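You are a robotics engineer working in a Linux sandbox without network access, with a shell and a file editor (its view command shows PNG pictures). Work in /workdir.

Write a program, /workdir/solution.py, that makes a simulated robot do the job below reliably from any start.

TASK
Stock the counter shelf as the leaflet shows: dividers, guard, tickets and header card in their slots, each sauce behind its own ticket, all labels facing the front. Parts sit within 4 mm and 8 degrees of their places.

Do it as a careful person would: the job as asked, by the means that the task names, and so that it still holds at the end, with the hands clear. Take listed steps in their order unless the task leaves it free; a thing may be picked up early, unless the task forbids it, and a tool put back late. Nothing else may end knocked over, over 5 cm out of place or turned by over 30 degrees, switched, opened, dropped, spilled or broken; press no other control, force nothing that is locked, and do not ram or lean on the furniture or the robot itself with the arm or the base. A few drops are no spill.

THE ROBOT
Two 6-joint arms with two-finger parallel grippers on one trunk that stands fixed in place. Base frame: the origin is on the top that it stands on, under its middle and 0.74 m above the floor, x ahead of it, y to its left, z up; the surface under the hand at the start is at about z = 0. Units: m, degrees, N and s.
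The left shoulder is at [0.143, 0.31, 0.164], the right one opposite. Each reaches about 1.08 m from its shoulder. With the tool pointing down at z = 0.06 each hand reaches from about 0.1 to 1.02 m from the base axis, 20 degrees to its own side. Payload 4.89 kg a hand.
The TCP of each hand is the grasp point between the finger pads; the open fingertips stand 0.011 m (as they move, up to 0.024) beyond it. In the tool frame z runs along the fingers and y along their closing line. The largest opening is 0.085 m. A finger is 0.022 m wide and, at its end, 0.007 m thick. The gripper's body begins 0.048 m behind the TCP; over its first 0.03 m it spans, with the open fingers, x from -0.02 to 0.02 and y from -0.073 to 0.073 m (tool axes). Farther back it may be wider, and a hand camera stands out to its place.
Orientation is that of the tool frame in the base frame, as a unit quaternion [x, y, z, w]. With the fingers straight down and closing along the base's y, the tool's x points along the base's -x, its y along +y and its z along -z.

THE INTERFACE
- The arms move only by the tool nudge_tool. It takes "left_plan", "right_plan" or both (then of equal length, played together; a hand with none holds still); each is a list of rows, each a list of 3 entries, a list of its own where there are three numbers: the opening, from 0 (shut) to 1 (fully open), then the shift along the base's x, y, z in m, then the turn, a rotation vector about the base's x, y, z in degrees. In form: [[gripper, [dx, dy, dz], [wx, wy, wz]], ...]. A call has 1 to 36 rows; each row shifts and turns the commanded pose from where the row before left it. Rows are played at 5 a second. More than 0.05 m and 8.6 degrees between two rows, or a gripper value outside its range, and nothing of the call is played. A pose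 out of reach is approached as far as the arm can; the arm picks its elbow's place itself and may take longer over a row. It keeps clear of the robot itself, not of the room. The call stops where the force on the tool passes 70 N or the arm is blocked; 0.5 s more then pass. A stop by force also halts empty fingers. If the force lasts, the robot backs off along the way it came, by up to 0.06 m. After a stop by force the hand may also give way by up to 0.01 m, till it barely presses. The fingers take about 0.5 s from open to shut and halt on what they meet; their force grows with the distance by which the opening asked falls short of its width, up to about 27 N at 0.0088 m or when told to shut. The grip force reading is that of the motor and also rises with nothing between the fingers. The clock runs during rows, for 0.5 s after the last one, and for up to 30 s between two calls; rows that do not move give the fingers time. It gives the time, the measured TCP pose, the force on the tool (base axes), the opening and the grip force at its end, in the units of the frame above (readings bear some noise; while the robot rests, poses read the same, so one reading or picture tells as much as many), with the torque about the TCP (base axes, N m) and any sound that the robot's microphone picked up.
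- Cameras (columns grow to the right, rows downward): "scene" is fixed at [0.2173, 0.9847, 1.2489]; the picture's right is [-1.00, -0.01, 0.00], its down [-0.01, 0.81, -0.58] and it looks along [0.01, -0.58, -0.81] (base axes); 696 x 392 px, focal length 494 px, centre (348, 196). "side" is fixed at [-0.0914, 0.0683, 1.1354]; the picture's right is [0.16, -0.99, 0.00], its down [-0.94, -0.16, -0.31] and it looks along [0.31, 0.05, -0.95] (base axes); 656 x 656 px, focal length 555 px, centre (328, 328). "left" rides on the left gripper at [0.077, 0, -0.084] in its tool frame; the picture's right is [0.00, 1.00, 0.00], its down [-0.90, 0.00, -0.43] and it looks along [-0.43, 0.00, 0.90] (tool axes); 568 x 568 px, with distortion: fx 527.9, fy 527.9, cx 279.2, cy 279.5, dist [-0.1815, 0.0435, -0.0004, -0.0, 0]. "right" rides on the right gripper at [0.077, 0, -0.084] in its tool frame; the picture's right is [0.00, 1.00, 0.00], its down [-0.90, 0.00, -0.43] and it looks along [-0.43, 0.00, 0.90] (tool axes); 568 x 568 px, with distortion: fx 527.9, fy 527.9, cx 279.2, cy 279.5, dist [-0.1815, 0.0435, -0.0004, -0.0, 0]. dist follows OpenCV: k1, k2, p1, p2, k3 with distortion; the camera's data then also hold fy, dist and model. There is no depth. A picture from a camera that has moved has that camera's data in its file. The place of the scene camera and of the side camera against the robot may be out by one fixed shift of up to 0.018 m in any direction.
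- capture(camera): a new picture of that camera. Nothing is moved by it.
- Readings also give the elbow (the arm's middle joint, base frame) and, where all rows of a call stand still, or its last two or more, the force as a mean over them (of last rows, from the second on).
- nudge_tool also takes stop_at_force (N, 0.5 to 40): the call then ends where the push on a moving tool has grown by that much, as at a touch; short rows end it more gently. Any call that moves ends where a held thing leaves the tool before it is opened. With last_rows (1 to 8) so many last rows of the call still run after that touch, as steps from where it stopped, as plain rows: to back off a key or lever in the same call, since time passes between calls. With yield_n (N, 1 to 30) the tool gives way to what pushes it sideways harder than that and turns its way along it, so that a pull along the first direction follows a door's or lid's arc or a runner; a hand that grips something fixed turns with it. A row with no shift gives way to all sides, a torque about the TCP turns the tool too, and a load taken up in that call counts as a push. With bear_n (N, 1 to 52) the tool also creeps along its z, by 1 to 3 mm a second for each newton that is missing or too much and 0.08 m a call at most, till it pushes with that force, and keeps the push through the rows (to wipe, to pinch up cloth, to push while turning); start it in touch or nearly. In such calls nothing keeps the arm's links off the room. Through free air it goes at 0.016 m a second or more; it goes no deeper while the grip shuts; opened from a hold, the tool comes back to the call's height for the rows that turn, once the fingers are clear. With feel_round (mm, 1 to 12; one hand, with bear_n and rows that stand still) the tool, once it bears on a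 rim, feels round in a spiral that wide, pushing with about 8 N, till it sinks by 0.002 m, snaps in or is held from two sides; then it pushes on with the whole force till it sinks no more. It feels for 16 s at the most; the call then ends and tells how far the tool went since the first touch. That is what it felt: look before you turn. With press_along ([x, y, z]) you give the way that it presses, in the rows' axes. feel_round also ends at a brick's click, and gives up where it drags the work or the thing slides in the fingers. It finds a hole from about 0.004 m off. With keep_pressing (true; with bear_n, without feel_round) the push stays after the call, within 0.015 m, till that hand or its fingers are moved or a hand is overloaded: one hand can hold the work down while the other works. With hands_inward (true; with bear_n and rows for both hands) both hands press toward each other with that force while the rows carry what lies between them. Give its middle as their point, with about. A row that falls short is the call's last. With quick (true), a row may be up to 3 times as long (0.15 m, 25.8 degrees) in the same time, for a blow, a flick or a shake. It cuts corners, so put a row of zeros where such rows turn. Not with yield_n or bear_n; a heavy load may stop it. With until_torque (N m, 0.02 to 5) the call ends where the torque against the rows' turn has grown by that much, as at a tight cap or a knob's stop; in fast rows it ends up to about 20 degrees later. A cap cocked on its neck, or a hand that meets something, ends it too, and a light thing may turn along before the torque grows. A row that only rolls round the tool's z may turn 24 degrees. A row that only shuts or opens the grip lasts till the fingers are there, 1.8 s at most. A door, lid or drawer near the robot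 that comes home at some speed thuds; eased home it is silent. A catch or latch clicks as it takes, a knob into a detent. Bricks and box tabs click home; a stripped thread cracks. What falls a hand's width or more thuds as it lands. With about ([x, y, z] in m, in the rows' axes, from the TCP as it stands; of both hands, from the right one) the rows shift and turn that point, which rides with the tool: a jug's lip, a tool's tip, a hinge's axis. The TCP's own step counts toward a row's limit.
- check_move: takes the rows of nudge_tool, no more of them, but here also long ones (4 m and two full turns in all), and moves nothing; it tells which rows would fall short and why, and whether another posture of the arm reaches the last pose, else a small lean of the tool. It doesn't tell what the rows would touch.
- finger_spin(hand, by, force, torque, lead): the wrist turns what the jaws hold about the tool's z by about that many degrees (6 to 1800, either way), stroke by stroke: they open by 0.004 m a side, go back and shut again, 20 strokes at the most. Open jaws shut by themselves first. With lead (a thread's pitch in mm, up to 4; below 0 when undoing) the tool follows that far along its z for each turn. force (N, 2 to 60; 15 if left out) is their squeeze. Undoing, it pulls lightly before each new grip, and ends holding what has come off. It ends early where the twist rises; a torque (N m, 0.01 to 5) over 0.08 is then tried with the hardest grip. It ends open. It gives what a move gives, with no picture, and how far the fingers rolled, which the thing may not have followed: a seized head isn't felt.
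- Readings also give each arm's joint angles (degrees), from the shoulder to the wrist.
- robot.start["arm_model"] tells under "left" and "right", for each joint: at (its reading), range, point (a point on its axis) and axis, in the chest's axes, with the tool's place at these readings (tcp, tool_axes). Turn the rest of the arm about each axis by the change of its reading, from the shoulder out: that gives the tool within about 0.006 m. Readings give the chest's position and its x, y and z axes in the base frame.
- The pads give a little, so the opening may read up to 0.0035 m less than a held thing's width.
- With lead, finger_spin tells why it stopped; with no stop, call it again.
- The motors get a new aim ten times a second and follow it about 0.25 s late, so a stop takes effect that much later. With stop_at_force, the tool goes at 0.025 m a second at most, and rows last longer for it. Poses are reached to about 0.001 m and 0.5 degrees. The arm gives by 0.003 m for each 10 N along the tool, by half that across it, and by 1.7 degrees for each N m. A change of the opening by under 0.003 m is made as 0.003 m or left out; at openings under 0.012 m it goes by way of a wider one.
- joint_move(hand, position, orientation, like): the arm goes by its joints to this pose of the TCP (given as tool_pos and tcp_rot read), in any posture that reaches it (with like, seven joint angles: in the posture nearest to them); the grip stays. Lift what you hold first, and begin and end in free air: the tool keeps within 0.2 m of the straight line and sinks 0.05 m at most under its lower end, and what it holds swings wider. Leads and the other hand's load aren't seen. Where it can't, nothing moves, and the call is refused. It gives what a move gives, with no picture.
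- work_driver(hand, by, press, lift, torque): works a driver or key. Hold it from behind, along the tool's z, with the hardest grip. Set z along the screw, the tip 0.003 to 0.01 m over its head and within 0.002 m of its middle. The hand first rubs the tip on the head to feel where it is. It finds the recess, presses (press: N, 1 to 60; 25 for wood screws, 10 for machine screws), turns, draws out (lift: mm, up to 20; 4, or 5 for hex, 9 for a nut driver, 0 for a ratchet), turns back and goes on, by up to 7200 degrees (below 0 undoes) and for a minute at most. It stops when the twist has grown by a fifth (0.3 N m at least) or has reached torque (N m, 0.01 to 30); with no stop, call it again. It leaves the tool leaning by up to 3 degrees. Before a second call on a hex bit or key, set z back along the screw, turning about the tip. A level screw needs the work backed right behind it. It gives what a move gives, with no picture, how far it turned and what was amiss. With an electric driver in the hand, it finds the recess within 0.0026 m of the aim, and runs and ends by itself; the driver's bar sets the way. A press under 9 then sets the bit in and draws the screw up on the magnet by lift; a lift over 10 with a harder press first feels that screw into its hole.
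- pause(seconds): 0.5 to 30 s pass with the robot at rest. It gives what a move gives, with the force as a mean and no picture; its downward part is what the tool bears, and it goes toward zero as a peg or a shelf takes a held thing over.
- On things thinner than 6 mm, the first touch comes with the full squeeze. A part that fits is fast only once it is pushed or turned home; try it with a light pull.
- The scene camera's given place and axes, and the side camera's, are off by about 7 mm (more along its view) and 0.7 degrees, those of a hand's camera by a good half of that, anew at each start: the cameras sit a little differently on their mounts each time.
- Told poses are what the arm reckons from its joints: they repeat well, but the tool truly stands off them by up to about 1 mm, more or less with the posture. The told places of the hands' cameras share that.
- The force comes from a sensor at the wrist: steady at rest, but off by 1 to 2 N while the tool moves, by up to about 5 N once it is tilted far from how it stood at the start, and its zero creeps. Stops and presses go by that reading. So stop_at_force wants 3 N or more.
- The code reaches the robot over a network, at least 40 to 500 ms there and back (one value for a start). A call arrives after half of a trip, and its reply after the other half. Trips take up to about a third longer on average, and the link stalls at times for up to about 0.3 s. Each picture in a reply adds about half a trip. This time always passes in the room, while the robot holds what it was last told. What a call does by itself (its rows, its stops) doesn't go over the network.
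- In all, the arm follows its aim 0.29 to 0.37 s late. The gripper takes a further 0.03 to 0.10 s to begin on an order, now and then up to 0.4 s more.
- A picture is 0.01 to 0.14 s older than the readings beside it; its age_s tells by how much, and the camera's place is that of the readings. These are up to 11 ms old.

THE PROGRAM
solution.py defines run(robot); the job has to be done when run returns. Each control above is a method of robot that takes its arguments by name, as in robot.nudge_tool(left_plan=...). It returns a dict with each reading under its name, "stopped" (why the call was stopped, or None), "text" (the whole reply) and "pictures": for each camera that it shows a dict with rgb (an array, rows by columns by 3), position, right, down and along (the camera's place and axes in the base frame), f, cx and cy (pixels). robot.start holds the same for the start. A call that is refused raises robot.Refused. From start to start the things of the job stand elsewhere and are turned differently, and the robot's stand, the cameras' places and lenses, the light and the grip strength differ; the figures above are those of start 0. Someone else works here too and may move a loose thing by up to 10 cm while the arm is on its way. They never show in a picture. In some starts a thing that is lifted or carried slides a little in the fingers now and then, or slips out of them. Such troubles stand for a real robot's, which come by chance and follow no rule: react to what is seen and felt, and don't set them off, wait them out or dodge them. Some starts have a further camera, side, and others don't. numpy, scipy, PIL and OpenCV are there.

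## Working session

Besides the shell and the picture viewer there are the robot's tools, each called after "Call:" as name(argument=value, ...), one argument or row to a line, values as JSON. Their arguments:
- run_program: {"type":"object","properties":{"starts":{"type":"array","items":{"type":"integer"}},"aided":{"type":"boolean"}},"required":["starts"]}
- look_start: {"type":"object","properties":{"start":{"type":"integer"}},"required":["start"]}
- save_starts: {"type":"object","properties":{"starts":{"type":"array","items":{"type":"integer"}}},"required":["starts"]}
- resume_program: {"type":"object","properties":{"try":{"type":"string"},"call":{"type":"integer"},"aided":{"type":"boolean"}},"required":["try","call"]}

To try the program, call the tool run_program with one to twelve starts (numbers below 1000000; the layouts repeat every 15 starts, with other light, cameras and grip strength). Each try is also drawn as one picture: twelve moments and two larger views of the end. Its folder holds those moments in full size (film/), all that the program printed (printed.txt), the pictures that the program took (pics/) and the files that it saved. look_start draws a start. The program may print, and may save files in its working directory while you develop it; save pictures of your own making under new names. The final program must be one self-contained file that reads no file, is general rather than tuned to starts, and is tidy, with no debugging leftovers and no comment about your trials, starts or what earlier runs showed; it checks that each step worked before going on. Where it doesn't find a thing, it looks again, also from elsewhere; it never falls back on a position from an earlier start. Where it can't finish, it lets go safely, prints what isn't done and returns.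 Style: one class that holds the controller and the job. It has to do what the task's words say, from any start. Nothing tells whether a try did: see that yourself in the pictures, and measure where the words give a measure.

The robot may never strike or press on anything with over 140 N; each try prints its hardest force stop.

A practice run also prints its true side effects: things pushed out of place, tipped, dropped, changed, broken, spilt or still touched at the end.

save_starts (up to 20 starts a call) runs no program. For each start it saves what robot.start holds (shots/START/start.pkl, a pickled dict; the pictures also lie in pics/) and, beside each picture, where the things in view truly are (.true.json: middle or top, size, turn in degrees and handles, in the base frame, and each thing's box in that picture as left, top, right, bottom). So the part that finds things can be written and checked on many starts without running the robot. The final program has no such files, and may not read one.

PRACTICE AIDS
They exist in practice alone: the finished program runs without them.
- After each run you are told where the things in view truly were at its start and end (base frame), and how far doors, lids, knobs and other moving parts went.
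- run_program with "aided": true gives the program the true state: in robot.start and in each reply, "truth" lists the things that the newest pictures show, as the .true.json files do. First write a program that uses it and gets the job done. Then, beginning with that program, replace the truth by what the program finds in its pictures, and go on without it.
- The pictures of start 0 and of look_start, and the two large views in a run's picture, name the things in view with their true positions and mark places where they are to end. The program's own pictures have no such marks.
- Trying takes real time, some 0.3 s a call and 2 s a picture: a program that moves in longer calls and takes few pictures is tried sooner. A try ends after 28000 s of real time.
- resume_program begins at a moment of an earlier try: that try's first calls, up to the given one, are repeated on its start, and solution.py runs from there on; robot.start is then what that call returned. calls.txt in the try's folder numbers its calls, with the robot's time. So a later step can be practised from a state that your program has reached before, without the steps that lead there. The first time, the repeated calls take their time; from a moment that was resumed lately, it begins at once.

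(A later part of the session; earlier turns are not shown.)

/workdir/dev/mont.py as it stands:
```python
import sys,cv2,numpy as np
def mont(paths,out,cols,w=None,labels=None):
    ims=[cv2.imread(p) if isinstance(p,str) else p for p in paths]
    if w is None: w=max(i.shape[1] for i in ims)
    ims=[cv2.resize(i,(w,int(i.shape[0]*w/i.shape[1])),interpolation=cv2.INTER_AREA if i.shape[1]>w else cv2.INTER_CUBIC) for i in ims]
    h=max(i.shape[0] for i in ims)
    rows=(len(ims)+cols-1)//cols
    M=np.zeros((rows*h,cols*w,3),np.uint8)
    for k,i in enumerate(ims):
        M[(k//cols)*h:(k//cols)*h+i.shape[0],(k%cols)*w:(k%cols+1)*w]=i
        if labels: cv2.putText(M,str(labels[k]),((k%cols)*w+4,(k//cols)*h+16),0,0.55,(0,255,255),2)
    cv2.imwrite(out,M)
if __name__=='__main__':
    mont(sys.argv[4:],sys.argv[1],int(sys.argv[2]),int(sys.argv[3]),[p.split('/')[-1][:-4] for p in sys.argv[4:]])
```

```bash
cd /workdir; ls; ls src dev runs; wc -l src/*; cat src/00_head.py src/10_geometry.py src/20_robot.py
```

```text
dev
pics
runs
shots
solution.py
src
start0
dev:
base.py
common.py
devview.py
fitcol.py
fitcol2.py
fitmodel.py
geo.py
kin.py
l1.png
l3.png
l4.png
m0.png
m1.png
m2.png
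m3.png
m_scene.png
m_side.png
model0.pkl
mont.py
o0.png
o1.png
o10.png
o11.png
o12.png
o13.png
o14.png
o15.png
o16.png
o17.png
o18.png
o19.png
o2.png
o20.png
o21.png
o22.png
o23.png
o3.png
o4.png
o5.png
o6.png
o7.png
o8.png
o9.png
ortho.py
plane.py

runs:
002_start1
003_start0
004_start0
005_start0
006_start6
007_start6
008_start1
009_start10
009_start4
010_start0
010_start1
010_start11
010_start12
010_start13
010_start2
010_start3
010_start5
010_start6
010_start7
010_start8
010_start9
011_start14
012_start1

src:
00_head.py
10_geometry.py
20_robot.py
30_things.py
40_vision.py
    9 src/00_head.py
   92 src/10_geometry.py
   90 src/20_robot.py
  192 src/30_things.py
  231 src/40_vision.py
  614 total
"""Stock the counter shelf: dividers, guard, header card, price tickets and eight sauces."""
import base64
from functools import lru_cache
from itertools import product
from types import SimpleNamespace

import cv2
import numpy as np
from scipy.spatial.transform import Rotation
# ---------------------------------------------------------------- geometry (mm, degrees)

UP = np.array([0.0, 0.0, 1.0])


def unit(v):
    return v / np.maximum(np.linalg.norm(v, axis=-1, keepdims=True), 1e-9)


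def dot(a, b):
    return (a * b).sum(-1)


def wrap(angle):
    return (angle + 180.0) % 360.0 - 180.0


def shift(x=0.0, y=0.0, z=0.0):
    pose = np.eye(4)
    pose[:3, 3] = x, y, z
    return pose


def turn(x=0.0, y=0.0, z=0.0):
    pose = np.eye(4)
    pose[:3, :3] = Rotation.from_rotvec([x, y, z], degrees=True).as_matrix()
    return pose


def stand(x, y, yaw, z=0.0):
    return shift(x, y, z) @ turn(z=yaw)


def twist(v):
    return shift(*v[:3]) @ turn(*v[3:])


def untwist(pose):
    return np.r_[pose[:3, 3], Rotation.from_matrix(pose[:3, :3]).as_rotvec(degrees=True)]


def invert(pose):
    return np.linalg.inv(pose)


def apply(pose, points):
    return np.asarray(points, float) @ pose[:3, :3].T + pose[:3, 3]


def yaw_of(pose):
    return np.degrees(np.arctan2(pose[1, 0] - pose[0, 1], pose[0, 0] + pose[1, 1]))


def tilt_of(pose):
    return np.degrees(np.arccos(np.clip(pose[2, 2], -1, 1)))


def step_between(a, b):
    """Shift and rotation vector, both in base axes, that lead from pose a to pose b."""
    return b[:3, 3] - a[:3, 3], Rotation.from_matrix(b[:3, :3] @ a[:3, :3].T).as_rotvec(degrees=True)


def line(a, b, step=5.0, angle=3.0):
    """Poses along the straight way from a (left out) to b."""
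    move, spin = step_between(a, b)
    count = int(max(np.linalg.norm(move) / step, np.linalg.norm(spin) / angle)) + 1
    share = np.arange(1, count + 1)[:, None] / count
    poses = np.tile(np.eye(4), (count, 1, 1))
    poses[:, :3, :3] = Rotation.from_rotvec(share * spin, degrees=True).as_matrix() @ a[:3, :3]
    poses[:, :3, 3] = a[:3, 3] + share * move
    return poses


def box(x0, x1, y0, y1, z0, z1):
    return np.sort(np.array([[x0, y0, z0], [x1, y1, z1]], float), axis=0)


def box_distance(points, boxes):
    """Signed distance of points (..., 3) from the nearest of some boxes (n, 2, 3)."""
    over = np.abs(points[..., None, :] - boxes.mean(1)) - (boxes[:, 1] - boxes[:, 0]) / 2
    outside = np.maximum(over, 0)
    return (np.sqrt(dot(outside, outside)) + np.minimum(over.max(-1), 0)).min(-1)


def segment_distance(points, a, b):
    way = b - a
    off = points - a
    off = off - np.clip(dot(off, way) / np.maximum(dot(way, way), 1e-9), 0, 1)[..., None] * way
    return np.sqrt(dot(off, off))


DOWN = turn(y=180)
# ---------------------------------------------------------------- the robot's build

HANDS = ('left', 'right')
OTHER = {'left': 'right', 'right': 'left'}
SIDE = {'left': -1.0, 'right': 1.0}
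SHOULDER = {'left': np.array([60.0, 420.0, 164.0]), 'right': np.array([60.0, -420.0, 164.0])}
UPPER_ARM, FOREARM, OFFSET, WRIST, TOOL = 425.0, 392.0, 134.0, 100.0, 242.0
JOINT_LOW = np.array([-166.0, -90.0, 14.0, -55.0, 20.0, -171.0])
JOINT_HIGH = np.array([166.0, 105.0, 157.5, 250.0, 160.0, 171.0])
FULL_OPENING = 85.2
CAMERA_AT = np.array([77.0, 0.0, -84.0])
MAST = [((0, 0, 40), (0, 0, 41), 52), ((-13, 0, 102), (-250, 0, 1020), 29)]


def joints_for(hand, poses):
    """Joint angles (..., 6) for tool poses; not a number where the arm does not reach."""
    side, along = SIDE[hand], poses[..., :3, 2]
    wrist = poses[..., :3, 3] - TOOL * along - SHOULDER[hand]
    with np.errstate(invalid='ignore', divide='ignore'):
        skew = np.arcsin(OFFSET / np.hypot(wrist[..., 0], wrist[..., 1]))
        heading = np.arctan2(wrist[..., 1], wrist[..., 0]) - side * skew
        out = np.stack([np.cos(heading), np.sin(heading), 0 * heading], -1)
        across = side * np.cross(UP, out)
        link = unit(side * np.cross(along, across))
        end = wrist - WRIST * link
        reach, rise = dot(end, out), end[..., 2]
        elbow = np.arccos((reach ** 2 + rise ** 2 - UPPER_ARM ** 2 - FOREARM ** 2) / (2 * UPPER_ARM * FOREARM))
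        lean = np.arctan2(reach, rise) - np.arctan2(FOREARM * np.sin(elbow), UPPER_ARM + FOREARM * np.cos(elbow))
        pitch = lean + elbow + np.arctan2(link[..., 2], dot(link, out))
        sway = np.arccos(np.clip(dot(along, across), -1, 1))
        roll = side * np.arctan2(dot(poses[..., :3, 1], link), -dot(poses[..., :3, 0], link))
    angles = np.degrees(np.stack([side * heading, lean, elbow, pitch, sway, roll], -1))
    angles[..., 0] = wrap(angles[..., 0])
    return angles


def skeleton(hand, joints):
    """Elbow, wrist, the arm's sideways direction and the tool pose for joint angles (..., 6)."""
    side = SIDE[hand]
    heading, lean, elbow, pitch, sway, roll = np.moveaxis(np.radians(joints), -1, 0)[..., None]
    out = np.concatenate([np.cos(heading), side * np.sin(heading), 0 * heading], -1)
    across = side * np.cross(UP, out)
    upper, fore, link = (np.sin(a) * out + np.cos(a) * UP
                         for a in (lean, lean + elbow, lean + elbow - pitch + np.pi / 2))
    along = np.cos(sway) * across + np.sin(sway) * side * np.cross(across, link)
    ahead = -np.cos(roll) * link - side * np.sin(roll) * np.cross(along, link)
    middle = SHOULDER[hand] + UPPER_ARM * upper
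    wrist = middle + FOREARM * fore
    poses = np.zeros(out.shape[:-1] + (4, 4))
    poses[..., :3, :] = np.stack([ahead, np.cross(along, ahead), along,
                                  wrist + OFFSET * across + WRIST * link + TOOL * along], -1)
    poses[..., 3, 3] = 1
    return middle, wrist, across, poses


def arm_capsules(hand, joints):
    """Ends and radius of foot, shoulder, upper arm, forearm, wrist links and gripper body."""
    middle, wrist, across, poses = skeleton(hand, joints)
    shoulder = SHOULDER[hand] + 0 * middle
    tip, along = poses[..., :3, 3], poses[..., :3, 2]
    return [(shoulder - 130 * UP, shoulder - 129 * UP, 101),
            (shoulder, shoulder + 31 * across, 81),
            (shoulder + 136 * across, shoulder + 137 * across, 87),
            (shoulder + 138 * across, middle + 130 * across, 62),
            (middle, wrist, 68),
            (wrist, wrist + OFFSET * across, 56),
            (wrist + OFFSET * across, tip - TOOL * along, 49),
            (tip - TOOL * along, tip - 136 * along, 39)]


def tip_depth(opening):
    """How far the fingertips stand beyond the tool's point."""
    return np.sqrt(57.5 ** 2 - (opening / 2 - 5.7) ** 2) - 33.0


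@lru_cache(maxsize=None)
def hand_spheres(opening):
    """Spheres (x, y, z, radius) in the tool frame that stand for fingers, palm and camera."""
    half, tip, share = opening / 2, tip_depth(opening), opening / FULL_OPENING
    knuckle = np.array([half + 25, tip - 51])
    crank = np.array([57 + 5 * share, -65 - 23 * share])
    finger = [(half + 3.5, tip - 3.5, 3.5, 8)] + [(half + 6.5, tip - back, 6.5, 5.5) for back in (12, 22, 33)]
    finger += [(half + 8, tip - 45, 7, 12), (half + 17, tip - 47, 6, 7)]
    finger += [(*(knuckle + t * (crank - knuckle)), 6.5, 8) for t in (0, 0.33, 0.67, 1)]
    spheres = [(sx * x, sy * y, z, r) for y, z, r, x in finger for sx in (-1, 1) for sy in (-1, 1)]
    spheres += [(0, y, -72, 22) for y in (-12, 12)] + [(0, y, -88, 22) for y in (-24, 24)]
    spheres += [(x, y, -112, 14) for x, y in ((24, 0), (17, 19), (17, -19), (-17, 19), (-17, -19))]
    spheres += [(-44, y, z, 13) for y in (-7, 7) for z in (-94, -113)]
    spheres += [(80, 0, -100, 19), (54, 0, -114, 9)]
    return np.array(spheres, float)
```

```bash
cd /workdir; cat src/30_things.py src/40_vision.py
```

```text
# ---------------------------------------------------------------- the things of the job
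# Every thing has its origin in the middle of its foot. Plates, jars and the leaflet show their
# front toward their own -y; the shelf's x runs from its front to its back.

LANES = (114.0, 38.0, -38.0, -114.0)
SHELF = np.array(
    [box(-71.2, 66.3, -152, 152, 0, 50), box(-77.6, -71.2, -152, 152, 0, 60), box(66.3, 78.2, -156, 156, 0, 150.3),
     box(-107.2, -77.6, -156, 156, 0, 8), box(-101.3, -97.3, -156, 156, 8, 28),
     box(66.3, 70.4, -105.6, 105.6, 150.3, 166), box(74.3, 78.2, -105.6, 105.6, 150.3, 166)]
    + [box(x, x + 7.5, max(y - 36, -152) if y > -100 else -152, y + 36 if y < 100 else 152, 50, 60)
       for x in (-66.6, 58.7) for y in LANES]
    + [box(-107.2, -101.3, max(y - 8.6, -156), min(y + 8.6, 156), 8, 28) for y in (-152, -76, 0, 76, 152)]
    + [part for s in (-1, 1) for part in (box(-77.6, 66.3, s * 152, s * 156, 0, 100.3),
                                          box(70.4, 74.3, s * 101.4, s * 105.6, 150.3, 166),
                                          box(-11, 11, s * 156, s * 178, 0, 3))])
HOLDERS = ([('divider', 45, y, 0, 40) for y in (99, 147, 195)] + [('guard', 0, 0, 0, 100), ('header', 0, 45, 0, 68)]
           + [('ticket', x, y, -90, 21) for y in (105, 183) for x in (-135, -73.5)])
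RACK = np.array(
    [box(-153, 153, -22, 217, 0, 8)]
    + [box(x + s * 1.5, x + s * 5.5, y - half, y + half, 8, 18) if yaw else
       box(x - half, x + half, y + s * 2, y + s * 6, 8, 18) for _, x, y, yaw, half in HOLDERS for s in (-1, 1)])
TRAY = np.array([box(-122, 122, -122, 122, 0, 4)]
                + [part for s in (-1, 1) for part in (box(-122, 122, s * 119, s * 122, 4, 30),
                                                      box(s * 119, s * 122, -119, 119, 4, 30))])
LEAFLET = np.array([box(-210, 210, 0, 3, 3, 300)])
LEAFLET_LEAN = turn(x=-30)
LEAFLET_DRAWINGS = [[(81, 99), (187, 99), (187, 35), (81, 35), (81, 99)],
                    [(-61, 34), (41, 19), (60, 38), (61, 92)], [(-41, 107), (-24, 127), (42, 116)],
                    [(-194, 176), (-92, 160), (-73, 184), (-74, 233), (-175, 247)]]
LEAFLET_LANES = [[(x, 0, z) for z in (62, 82)] for x in (95, 121.3, 147.7, 174)]
FIXTURES = {'shelf': SHELF, 'rack': RACK, 'tray': TRAY, 'leaflet': LEAFLET}

# Length, thickness, height and radius of the upper corners.
PLATES = {'divider': (131, 3, 48, 7), 'guard': (302, 3, 27, 7), 'header': (200, 3, 75, 0.1), 'ticket': (56, 1.6, 40, 0.1)}
# Outline as (height, radius) from the foot up, and the heights of the rings that show as edges.
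SQUAT = [(0, 22), (4, 25.7), (54, 25.7), (61, 22.5), (64, 22.5), (64.1, 25), (79, 25), (80, 24)]
JARS = {'peanut': (SQUAT, (7, 48, 64.2, 79)), 'sesame': (SQUAT, (7, 48, 64.2, 79)),
        'hot pot': ([(0, 22), (4, 25.3), (69, 25.3), (76, 22), (80, 22), (80.1, 24.7), (95, 24.7), (96, 23.7)],
                    (7, 65, 80.2, 95)),
        'oyster': ([(0, 21.7), (23, 21.7), (25, 20.5), (50, 26.7), (100, 26.7), (107, 24.5), (116, 20), (118, 17.5)],
                   (10, 18, 100, 116.5))}
SAUCES = tuple(JARS)


def crease_samples(boxes):
    """Points and directions along those edges of a set of boxes that are real creases."""
    points, ways = [], []
    for (low, high), axis, a, b in product(boxes, range(3), (0, 1), (0, 1)):
        count = int(np.clip((high - low)[axis] / 6, 2, 30))
        share = np.roll(np.c_[(np.arange(count) + 0.5) / count, np.full(count, a), np.full(count, b)], axis, 1)
        points.append(low + share * (high - low))
        ways.append(np.tile(np.eye(3)[axis], (count, 1)))
    points, ways = np.concatenate(points), np.concatenate(ways)
    filled = 0
    for a, b in product((-0.3, 0.3), repeat=2):
        probe = points + a * np.roll(ways, 1, 1) + b * np.roll(ways, 2, 1)
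        filled = filled + ((box_distance(probe, boxes) < 0) | (probe[:, 2] < 0))
    crease = filled % 2 == 1
    points, first = np.unique(points[crease].round(2), axis=0, return_index=True)
    return points, ways[crease][first]


def stroke_samples(strokes):
    """Points and directions along lines drawn on the plane y = 0."""
    points, ways = [], []
    for stroke in strokes:
        corners = np.insert(np.array(stroke, float), 1, 0, 1)
        for a, b in zip(corners, corners[1:]):
            inner = np.linspace(a, b, int(np.linalg.norm(b - a) / 4) + 3)[1:-1]
            points.append(inner)
            ways.append(np.tile(unit(b - a), (len(inner), 1)))
    return np.concatenate(points), np.concatenate(ways)


@lru_cache(maxsize=None)
def fixture_samples(kind):
    if kind == 'leaflet':
        return stroke_samples(LEAFLET_DRAWINGS + [[(-210, 3), (210, 3), (210, 300), (-210, 300), (-210, 3)]])
    return crease_samples(FIXTURES[kind])


@lru_cache(maxsize=None)
def plate_rim(kind):
    """Points round a plate's middle plane, and the outward directions there."""
    length, _, height, radius = PLATES[kind]
    corners = [(length / 2 - radius, height - radius, radius), (radius - length / 2, height - radius, radius),
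               (0.1 - length / 2, 0.1, 0.1), (length / 2 - 0.1, 0.1, 0.1)]
    rim = []
    for quarter, (x, z, r) in enumerate(corners):
        for angle in np.radians(90 * quarter + np.linspace(0, 90, 7)):
            out = np.array([np.cos(angle), 0, np.sin(angle)])
            rim.append(np.r_[np.array([x, 0, z]) + r * out, out, r > 1])
        x, z, r = corners[(quarter + 1) % 4]
        start, end = rim[-1][:3], np.array([x, 0, z]) + r * out
        count = int(np.clip(np.linalg.norm(end - start) / 2.5, 10, 24))
        rim += [np.r_[point, out, 1] for point in np.linspace(start, end, count + 2)[1:-1]]
    rim = np.array(rim)
    return rim[:, :3], rim[:, 3:6], rim[:, 6] > 0


def plate_samples(kind, eye):
    half = PLATES[kind][1] / 2
    rim, out, smooth = plate_rim(kind)
    along = np.cross([0, 1, 0], out)
    facing = dot(eye - rim, out) > 0
    points, ways = [], []
    for side in (-half, half):
        shown = smooth & (facing | (eye[1] * np.sign(side) > half))
        points.append(rim[shown] + [0, side, 0])
        ways.append(along[shown])
    for end in rim[facing != np.roll(facing, 1)]:
        points.append(end + np.outer([-0.4, -0.2, 0, 0.2, 0.4], [0, half, 0]))
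        ways.append(np.tile([0.0, 1.0, 0.0], (5, 1)))
    return np.concatenate(points), np.concatenate(ways)


def jar_samples(kind, eye):
    outline, rings = JARS[kind]
    heights, radii = np.transpose(outline)
    angle = np.radians(np.arange(0, 360, 7.5))
    out = np.c_[np.cos(angle), np.sin(angle), 0 * angle]
    points, ways = [], []
    for height in rings:
        ring = np.interp(height, heights, radii) * out + height * UP
        facing = dot(unit(eye - ring), out) > 0.1
        top = height == rings[-1] and eye[2] > height
        points.append(ring[facing | top])
        ways.append(np.cross(UP, out)[facing | top])
    for (z0, r0), (z1, r1) in zip(outline, outline[1:]):
        slope = (r1 - r0) / (z1 - z0)
        for z in np.arange(z0 + 2, z1 - 1, 3.0):
            radius = r0 + slope * (z - z0)
            cosine = (radius + slope * (eye[2] - z)) / max(np.hypot(*eye[:2]), 1e-6)
            if abs(cosine) < 0.9:
                angle = np.arctan2(eye[1], eye[0]) + np.array([-1, 1]) * np.arccos(cosine)
                side = np.c_[np.cos(angle), np.sin(angle), 0 * angle]
                points.append(radius * side + z * UP)
                ways.append(unit(slope * side + UP))
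    return np.concatenate(points), np.concatenate(ways)


def edge_samples(kind, eye):
    """Points and directions of a thing's edges, as far as they face an eye given in its own frame."""
    if kind in PLATES:
        return plate_samples(kind, eye)
    if kind in JARS:
        return jar_samples(kind, eye)
    points, ways = fixture_samples(kind)
    shown = ~hides(kind, points, eye)
    return points[shown], ways[shown]


def size_of(kind):
    """Length, thickness and height of a plate or jar."""
    if kind in PLATES:
        return np.array(PLATES[kind][:3], float)
    height, radius = np.max(JARS[kind][0], axis=0)
    return np.array([2 * radius, 2 * radius, height])


def boxes_of(kind):
    if kind in FIXTURES:
        return FIXTURES[kind]
    length, thickness, height = size_of(kind)
    return box(-length / 2, length / 2, -thickness / 2, thickness / 2, 0, height)[None]


def hides(kind, points, eye, grow=-0.2):
    """Which of the points the thing hides from the eye; all in the thing's frame."""
    way = eye - points
    way = np.where(np.abs(way) < 1e-9, 1e-9, way)
    boxes = boxes_of(kind)
    a = (boxes[:, 0] - grow - points[:, None]) / way[:, None]
    b = (boxes[:, 1] + grow - points[:, None]) / way[:, None]
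    enter, leave = np.maximum(np.minimum(a, b).max(2), 0), np.minimum(np.maximum(a, b).min(2), 1)
    if kind in JARS:
        flat, level = points[:, :2], way[:, :2]
        nearest = np.clip(-dot(flat, level) / dot(level, level), enter[:, 0], leave[:, 0])
        return (leave > enter)[:, 0] & (np.linalg.norm(flat + nearest[:, None] * level, axis=1) < boxes[0, 1, 0] + grow)
    return (leave > enter).any(1)


def distance_to(thing, points):
    """Signed distance of points in the base frame from a thing."""
    local = apply(invert(thing.pose), points)
    if thing.kind in JARS:
        local = np.stack([np.hypot(local[..., 0], local[..., 1]), 0 * local[..., 0], local[..., 2]], -1)
    return box_distance(local, boxes_of(thing.kind))


def new_thing(kind, pose):
    return SimpleNamespace(kind=kind, pose=pose, name=kind, place=None, done=False)
# ---------------------------------------------------------------- finding things in pictures

PLAN_STEP = 2.5
PLAN_X = np.arange(-100, 750, PLAN_STEP)
PLAN_Y = np.arange(-850, 850, PLAN_STEP)
PROFILE_STEP = 0.5


def eye_of(view):
    return view.camera @ twist(view.mount)


def to_pixels(view, local):
    """Pixels of points in the camera's frame; points that it can't see land far outside."""
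    flat = local[..., :2] / np.maximum(local[..., 2:], 1.0)
    square = np.minimum(dot(flat, flat), 1.3)[..., None]
    pixels = flat * (1 + view.lens[0] * square + view.lens[1] * square ** 2) * view.focal + view.centre
    return np.clip(np.where(local[..., 2:] > 1, pixels, -1e4), -1e4, 1e4)


def project(view, points):
    return to_pixels(view, apply(invert(eye_of(view)), points))


def pick(image, pixels, mode=cv2.INTER_LINEAR):
    """The image's values at pixels (..., 2); zero outside."""
    flat = pixels.reshape(-1, 2).astype(np.float32)
    padded = np.pad(flat, ((0, -len(flat) % 512 + 512), (0, 0))).reshape(-1, 512, 2)
    values = cv2.remap(image, padded, None, mode).reshape(-1, *image.shape[2:])
    return values[:len(flat)].reshape(pixels.shape[:-1] + image.shape[2:])


def open_pixels(view, spheres):
    """Mask of the pixels that the robot, given as spheres in the base frame, leaves open."""
    mask = np.zeros(view.rgb.shape[:2], np.uint8)
    mask[3:-3, 3:-3] = 1
    local = apply(invert(eye_of(view)), spheres[:, :3])
    rim = np.stack([np.cos(np.arange(14) * np.pi / 7), np.sin(np.arange(14) * np.pi / 7)], -1)
    for centre, radius in zip(local, spheres[:, 3]):
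        if centre[2] > 1.2 * radius + 10:
            across = unit(np.cross(centre, [0.0, 1.0, 0.0]))
            outline = centre + radius * rim @ np.array([across, unit(np.cross(centre, across))])
            cv2.fillConvexPoly(mask, to_pixels(view, outline).astype(np.int32), 0)
    return mask


def in_sight(view, points, others, grow=-0.2):
    """Which points of the base frame the view shows, with other things in the way."""
    shown = pick(view.open, project(view, points), cv2.INTER_NEAREST) > 0
    eye = eye_of(view)[:3, 3]
    for other in others:
        back = invert(other.pose)
        shown[shown] = ~hides(other.kind, apply(back, points[shown]), apply(back, eye), grow)
    return shown


def edge_evidence(view, thing, others, reach, pivot):
    """Edge strength across each visible edge sample of a thing, and how the samples move in
    the picture with a twist of the thing about its pivot and with one of the camera."""
    seen = invert(eye_of(view)) @ thing.pose
    points, ways = edge_samples(thing.kind, invert(seen)[:3, 3])
    shown = in_sight(view, apply(thing.pose, points), [o for o in others if o is not thing])
    points, ways = points[shown], ways[shown] @ seen[:3, :3].T
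    local = apply(seen, points)
    pixels = to_pixels(view, local)
    slopes = np.stack([(to_pixels(view, local + 0.01 * axis) - pixels) / 0.01 for axis in np.eye(3)], -1)
    along = unit(np.einsum('nij,nj->ni', slopes, ways))
    across = along[:, ::-1] * [-1, 1]
    pull = np.einsum('ni,nij->nj', across, slopes)
    own = pull @ seen[:3, :3]
    offsets = np.arange(-reach - 2, reach + 2.01, PROFILE_STEP)
    track = pixels[:, None] + offsets[:, None] * across[:, None]
    colour = sum(pick(view.smooth, track + s * along[:, None]) for s in (-1.2, 0, 1.2)) / 3
    change = np.linalg.norm(colour[:, 2:] - colour[:, :-2], axis=2) * pick(view.open, track[:, 1:-1], cv2.INTER_NEAREST)
    level = cv2.blur(colour.mean(2)[:, 1:-1], (21, 1)) + 25 if len(points) else change
    return SimpleNamespace(
        view=view, thing=thing, offsets=offsets[1:-1], change=change, strength=change / (change + 0.09 * level),
        by_thing=np.c_[own, np.radians(np.cross(points - pivot, own))],
        by_mount=-np.c_[pull, np.radians(np.cross(local, pull))])


def vote(evidence, spread):
    """The twist, of about this spread, that lays most edge samples on edges."""
    moves = np.concatenate([e.by_thing for e in evidence])
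    strength = np.concatenate([e.strength for e in evidence]).astype(np.float32)
    if len(moves) < 5:
        return np.zeros(6)
    few = np.arange(0, len(moves), len(moves) // 700 + 1)
    moves, strength = moves[few], strength[few]
    random = np.random.default_rng(0)
    trials = random.normal(size=(2500, 6))
    for blur, scatter in ((3.0, 0.25), (2.0, 0.12), (1.2, 0.05), (0.8, 0.02), (0.6, 0.0)):
        ridge = cv2.GaussianBlur(strength, (0, 1), blur / PROFILE_STEP) - 0.7 * cv2.GaussianBlur(strength, (0, 1), 12)
        index = np.rint(((trials * spread) @ moves.T - evidence[0].offsets[0]) / PROFILE_STEP).astype(int)
        inside = (index >= 0) & (index < strength.shape[1])
        score = (ridge[np.arange(len(moves)), index * inside] * inside).mean(1) - 0.001 * dot(trials, trials)
        best = trials[np.argsort(-score)[:60]]
        trials = np.r_[best, np.repeat(best, 15, 0) + scatter * random.normal(size=(900, 6))]
    return best[0] * spread


def nearest_edges(evidence, expected, width):
    """Offset and weight of the likeliest edge for each sample."""
    change = evidence.change
    left, middle, right = change[:, :-2], change[:, 1:-1], change[:, 2:]
    peak = (middle >= left) & (middle > right)
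    offsets = evidence.offsets[1:-1] + PROFILE_STEP * peak * (right - left) / np.maximum(4 * middle - 2 * (left + right), 1e-6)
    strength = evidence.strength[:, 1:-1] * peak
    best = (strength * np.exp(-0.5 * ((offsets - expected[:, None]) / width) ** 2)).argmax(1)
    rows = np.arange(len(best))
    return offsets[rows, best], np.clip(2.5 * strength[rows, best] - 0.4, 0, 1)


def fit(views, things, others, spread, reach=0, pivot=(0, 0, 0), calibrate=False):
    """Move things until their edges lie on those of the views. Each may twist by about spread
    round its pivot, and is first sought within reach pixels; calibrate frees the cameras' mounts.
    Gives, for each thing, the number of edge samples in sight and the share of them that match."""
    spread, pivot = np.maximum(np.array(spread, float), 1e-4), np.array(pivot, float)
    mounts = list({id(v.mount): v.mount for v in views}.values()) if calibrate else []
    starts = [thing.pose @ shift(*pivot) for thing in things]
    sigma = np.concatenate([spread] * len(things) + [[3, 3, 3, 0.4, 0.4, 0.4]] * len(mounts))
    for width in ([0] if reach else []) + [2.0, 1.3, 1.0] + [1.0] * 2 * calibrate:
        blocks, result = [], []
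        for k, thing in enumerate(things):
            evidence = [edge_evidence(v, thing, others, reach if width == 0 else 5, pivot) for v in views]
            guess = vote(evidence, spread) if width == 0 and not calibrate else np.zeros(6)
            count = matched = 0
            for e in evidence:
                if width == 0 and calibrate:
                    guess = vote([e], np.hypot(spread, [3, 3, 3, 0.2, 0.2, 0.4]))
                offsets, weight = nearest_edges(e, e.by_thing @ guess, width or 1.5)
                rows = np.zeros((len(offsets), len(sigma)))
                rows[:, 6 * k:6 * k + 6] = e.by_thing
                for m, mount in enumerate(mounts, len(things)):
                    rows[:, 6 * m:6 * m + 6] = e.by_mount * (e.view.mount is mount)
                blocks.append((rows, offsets, weight, offsets - e.by_thing @ guess))
                count, matched = count + len(offsets), matched + (weight * (np.abs(offsets) < 1.2)).sum()
            result.append((count, matched / max(count, 1)))
        rows, offsets, weight, error = (np.concatenate(part) for part in zip(*blocks))
        state = np.concatenate([untwist(invert(s) @ t.pose @ shift(*pivot)) for s, t in zip(starts, things)] + mounts)
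        for _ in range(8):
            trust = 0.5 * weight / (1 + (error / (0.5 * (width or 3))) ** 2) ** 2
            step = np.linalg.solve(rows.T @ (rows * trust[:, None]) + np.diag(sigma ** -2),
                                   rows.T @ (trust * offsets) - state / sigma ** 2)
            error = offsets - rows @ step
        for k, thing in enumerate(things):
            thing.pose = thing.pose @ shift(*pivot) @ twist(step[6 * k:6 * k + 6]) @ shift(*-pivot)
        for m, mount in enumerate(mounts, len(things)):
            mount += step[6 * m:6 * m + 6]
    return result


def plan_layer(views, height):
    """Mean colour and edge direction (as a doubled angle) that the views give for a level plane."""
    x, y = np.meshgrid(PLAN_X, PLAN_Y, indexing='ij')
    points = np.stack([x, y, np.full_like(x, height)], -1)
    total = np.zeros(x.shape + (6,), np.float32)
    for view in views:
        pixels = project(view, points).astype(np.float32)
        away = eye_of(view)[:3, 3] - points
        shown = cv2.erode(cv2.remap(view.open, pixels, None, cv2.INTER_NEAREST), np.ones((5, 5), np.uint8))
        weight = shown * (away[..., 2] ** 2 / dot(away, away)) ** 2
        colour = np.log(cv2.remap(view.smooth, pixels, None, cv2.INTER_LINEAR) / view.white + 0.05)
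        dx, dy = cv2.Sobel(colour, -1, 0, 1) / 8, cv2.Sobel(colour, -1, 1, 0) / 8
        scale = dot(dx, dx) + dot(dy, dy) + 0.012
        total += np.dstack([colour, (dot(dy, dy) - dot(dx, dx)) / scale, -2 * dot(dx, dy) / scale,
                            np.ones_like(x)]) * weight[..., None]
    return total[..., :3] / (total[..., 5:] + 1e-6), total[..., 3:5] / (total[..., 5:] + 0.1)


def level_edges(parts):
    """The nearly level edges that show from above, of (kind, pose) parts, grouped by height."""
    eye = np.array([0, 0, 3000.0])
    samples = []
    for kind, pose in parts:
        points, ways = edge_samples(kind, apply(invert(pose), eye))
        points, ways = apply(pose, points), ways @ pose[:3, :3].T
        samples.append(np.c_[points, np.arctan2(ways[:, 1], ways[:, 0])][np.abs(ways[:, 2]) < 0.55])
    samples = np.concatenate(samples)
    level = np.rint(samples[:, 2] / 14)
    return [samples[level == k] for k in np.unique(level) if (level == k).sum() > 0.03 * len(samples)]


def plan_scores(views, parts, yaws):
    """For each yaw, how well the level edges of the parts fit at each point of the plan."""
    groups = level_edges(parts)
    every = sum(map(len, groups)) // 220 + 1
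    pad = 130
    scores = np.zeros((len(yaws), len(PLAN_X), len(PLAN_Y)), np.float32)
    for group in groups:
        field = cv2.GaussianBlur(plan_layer(views, np.median(group[:, 2]))[1], (0, 0), 0.7)
        field = np.pad(np.moveaxis(field, 2, 0), ((0, 0), (pad, pad), (pad, pad)))
        for score, yaw in zip(scores, yaws):
            cells = np.rint(apply(turn(z=yaw), group[::every, :3]) / PLAN_STEP).astype(int) + pad
            for (i, j, _), angle in zip(cells, 2 * (group[::every, 3] + np.radians(yaw))):
                for channel, weight in zip(field, (np.cos(angle), np.sin(angle))):
                    cv2.scaleAdd(channel[i:i + len(PLAN_X), j:j + len(PLAN_Y)], float(weight), score, score)
    return scores / sum(len(group[::every]) for group in groups)


def plan_peaks(scores, yaws, count, apart):
    """The best few (score, pose) of a plan, at least so far apart."""
    best, peaks = scores.max(0), []
    for _ in range(count):
        i, j = np.unravel_index(best.argmax(), best.shape)
        peaks.append((float(best[i, j]), stand(PLAN_X[i], PLAN_Y[j], yaws[scores[:, i, j].argmax()])))
        cv2.circle(best, (int(j), int(i)), int(apart / PLAN_STEP), -1.0, -1)
    return peaks


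def sauce_likeness(kind, colour):
    """How well colours (logarithms, against white) suit the top of a sauce, from 0 to 1."""
    red, blue, light = colour[..., 0] - colour[..., 1], colour[..., 2] - colour[..., 1], colour.mean(-1)
    limits = {'peanut': [(light + 0.65) / 0.25, (0.2 - np.abs(red)) / 0.08],
              'sesame': [(-red - 0.1) / 0.15],
              'hot pot': [(red - 0.2) / 0.15, (red + 1.3 * blue) / 0.2, (light + 1.9) / 0.3],
              'oyster': [(-1.0 - light) / 0.3, (red + 0.15) / 0.1]}[kind]
    return np.clip(np.min(limits, axis=0), 0, 1)


def jar_peaks(views, kind, count):
    """The likeliest (score, pose) for the top of an upright jar of a kind, were it on the table."""
    height, radius = (101, 26) if kind == 'oyster' else (size_of(kind)[2], 25)
    colour, field = plan_layer(views, height + 3)
    x, y = np.mgrid[-14:15, -14:15] * PLAN_STEP
    ring = np.exp(-0.5 * ((np.hypot(x, y) - radius) / 2.5) ** 2)
    disc = 1.0 * (np.hypot(x, y) < radius - 6)
    angle = 2 * np.arctan2(y, x) + np.pi
    edge = sum(cv2.filter2D(field[..., k], -1, ring * wave(angle) / ring.sum()) for k, wave in enumerate((np.cos, np.sin)))
    inside = cv2.filter2D(sauce_likeness(kind, colour), -1, disc / disc.sum())
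    return plan_peaks((edge * inside ** 2)[None], [0.0], count, 45)
```

```bash
cd /workdir; cat dev/common.py dev/devview.py dev/base.py; cat /tmp/a.py
```

```text
import sys,glob,pickle,time;sys.path.insert(0,'/workdir/dev')
from mont import mont
def src(*pats): return '\n\n'.join(open(f).read() for f in sorted(sum((glob.glob('/workdir/src/'+p) for p in pats),[])))
def load(p): return pickle.load(open(p,'rb'))
def survey_dir(s): return [d for r in('009','010','011') for d in glob.glob(f'/workdir/runs/{r}_start{s}')][0]
def setup(g,*pats):
    exec(src(*pats),g); g['np'].set_printoptions(precision=2,suppress=True,linewidth=170)
    exec(open('/workdir/dev/devview.py').read(),g)
def tool_of(L,h):
    T=np.eye(4);T[:3,:3]=Rotation.from_quat(L[h+'_tcp_rot']).as_matrix();T[:3,3]=1000*np.array(L[h+'_tool_pos']);return T
def old_view(f,hand,mounts):
    d=load(f);p=d['pic'];L=d['last'];cam=np.eye(4);cam[:3]=np.c_[p['right'],p['down'],p['along'],1000*np.array(p['position'])]
    v=SimpleNamespace(rgb=p['rgb'],camera=cam,mount=mounts[hand],lens=p['dist'],focal=p['f'],centre=np.array([p['cx'],p['cy']]),hand=hand,truth=d['truth'],last=L)
    v.smooth=cv2.GaussianBlur(v.rgb.astype(np.float32),(0,0),0.7);S=[]
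    for h in HANDS:
        for a,b,r in arm_capsules(h,np.delete(L[h+'_joint angles'],2))[:(5 if h==hand else 8)]: S+=[np.r_[c,.85*r] for c in np.linspace(a,b,int(np.linalg.norm(b-a)/25)+1)]
        H=hand_spheres(round(1000*L[h+'_opening']));H=H[H[:,0]<40] if h==hand else H
        S+=list(np.c_[apply(tool_of(L,h),H[:,:3]),H[:,3]+2.5])
    v.open=open_pixels(v,np.array(S));v.white=np.percentile(v.smooth[v.open>0].mean(1),85)
    return v
def overlay(v,things,sc=1.5,mask=True):
    im=(255*(v.rgb[...,::-1]/255.)**.75).astype(np.uint8)
    if mask: im[v.open==0,1]=np.minimum(im[v.open==0,1].astype(int)+50,255)
    im=cv2.resize(im,None,fx=sc,fy=sc,interpolation=cv2.INTER_CUBIC)
    for t in things:
        P,W=edge_samples(t.kind,apply(invert(t.pose),eye_of(v)[:3,3]));P=apply(t.pose,P)
        for q in project(v,P[in_sight(v,P,[o for o in things if o is not t])]): cv2.circle(im,tuple(np.rint(((q+.5)*sc-.5)*8).astype(int)),6,(0,0,255) if t.kind not in('hot pot','header') else (255,255,0),-1,cv2.LINE_AA,3)
    return im[::-1,::-1].copy()
def xyw(T): return np.r_[T[:3,3],yaw_of(T)].round(1)
import numpy as np, cv2, pickle, time
from scipy.spatial.transform import Rotation as Rot
DOWN = np.diag([-1.0, 1.0, -1.0])
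CAM_AT = np.array([0.077, 0, -0.084])
def rz(a): return Rot.from_euler('z', a, degrees=True).as_matrix()
def ry(a): return Rot.from_euler('y', a, degrees=True).as_matrix()
def rx(a): return Rot.from_euler('x', a, degrees=True).as_matrix()
class B:
    def __init__(s, robot):
        s.r = robot; s.last = robot.start; s.grip = {'left': 1.0, 'right': 1.0}; s.n = 0; s.log = []; s.aim = {h: s.pose(h) for h in ('left', 'right')}
    def pose(s, h):
        return np.array(s.last[h + '_tool_pos']), Rot.from_quat(s.last[h + '_tcp_rot']).as_matrix()
    def go(s, h, p, R=None, g=None, step=0.04, **kw):
        p0, R0 = s.aim[h]
        if R is None: R = R0
        if g is not None: s.grip[h] = g
        d = np.array(p) - p0; w = Rot.from_matrix(R @ R0.T).as_rotvec(degrees=True)
        n = int(max(1, np.ceil(np.linalg.norm(d) / step), np.ceil(np.linalg.norm(w) / 8)))
        rows = [[s.grip[h], (d / n).tolist(), (w / n).tolist()]] * n + [[s.grip[h], [0, 0, 0], [0, 0, 0]]] * 2
        while rows:
            s.last = s.r.nudge_tool(**{h + '_plan': rows[:36]}, **kw); rows = rows[36:]
            if s.last['stopped']: print('STOPPED', s.last['stopped']); break
        p1, R1 = s.pose(h); s.aim[h] = (p1, R1) if s.last['stopped'] else (np.array(p), R)
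        print(h, 'go', np.round(p, 4), 'err', np.round(1000 * (p1 - p), 1), np.round(Rot.from_matrix(R1 @ R.T).as_rotvec(degrees=True), 2), 'F', s.last[h + '_contact_force'], 'q', s.last[h + '_joint angles'], 't', s.last['t'], list(s.last.get('pictures', {})))
        return s.last
    def cam(s, h, c, yaw, tilt, **kw):
        R = rz(yaw) @ ry(-tilt) @ DOWN
        return s.go(h, np.array(c) - R @ CAM_AT, R, **kw)
    def snap(s, h, name):
        r = s.r.capture(camera=h)
        pic = r['pictures'][h]
        cv2.imwrite(name + '.png', pic['rgb'][..., ::-1])
        pickle.dump({'pic': pic, 'pos': s.last[h + '_tool_pos'], 'rot': s.last[h + '_tcp_rot'], 'truth': r.get('truth'), 'last': {k: v for k, v in s.last.items() if k not in ('pictures', 'arm_model')}}, open(name + '.pkl', 'wb'))
        return r
import sys;sys.path.insert(0,'/workdir/dev')
from common import *
setup(globals(),'[0-4]*.py')
for s in map(int,sys.argv[1:]):
    t0=time.time();M={h:np.zeros(6) for h in HANDS};V=[old_view(f,'left' if f[-6]=='l' else 'right',M) for f in sorted(glob.glob(survey_dir(s)+'/s??.pkl'))]
    o=f'{s}: '
    for nm,parts,yaws in(('shelf',[('shelf',np.eye(4))],np.arange(-20,21,2.)),('rack',[('rack',np.eye(4))]+[(k,stand(x,y,w,8)) for k,x,y,w,_ in HOLDERS],np.arange(-44,45,2.)),('tray',[('tray',np.eye(4))],np.arange(-44,45,2.)),('leaf',[('leaflet',LEAFLET_LEAN)],np.arange(-120,-59,2.))):
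        P=plan_peaks(plan_scores(V,parts,yaws),yaws,2,60);o+=f'{nm} {xyw(P[0][1])[[0,1,3]]} {P[0][0]:.2f}/{P[1][0]:.2f} '
    print(o)
    tr=V[0].truth;o='    '
    for k in SAUCES:
        P=jar_peaks(V,k,3);T=np.array([t['centre'][:2] for t in tr if k in t['name'] and 'small' in t['name']])*1000
        o+=k+' '+' '.join(f'{a:.2f}({np.linalg.norm(T-p[:2,3],axis=1).min():.0f})' for a,p in P)+' | '
    print(o,round(time.time()-t0),flush=True)
```

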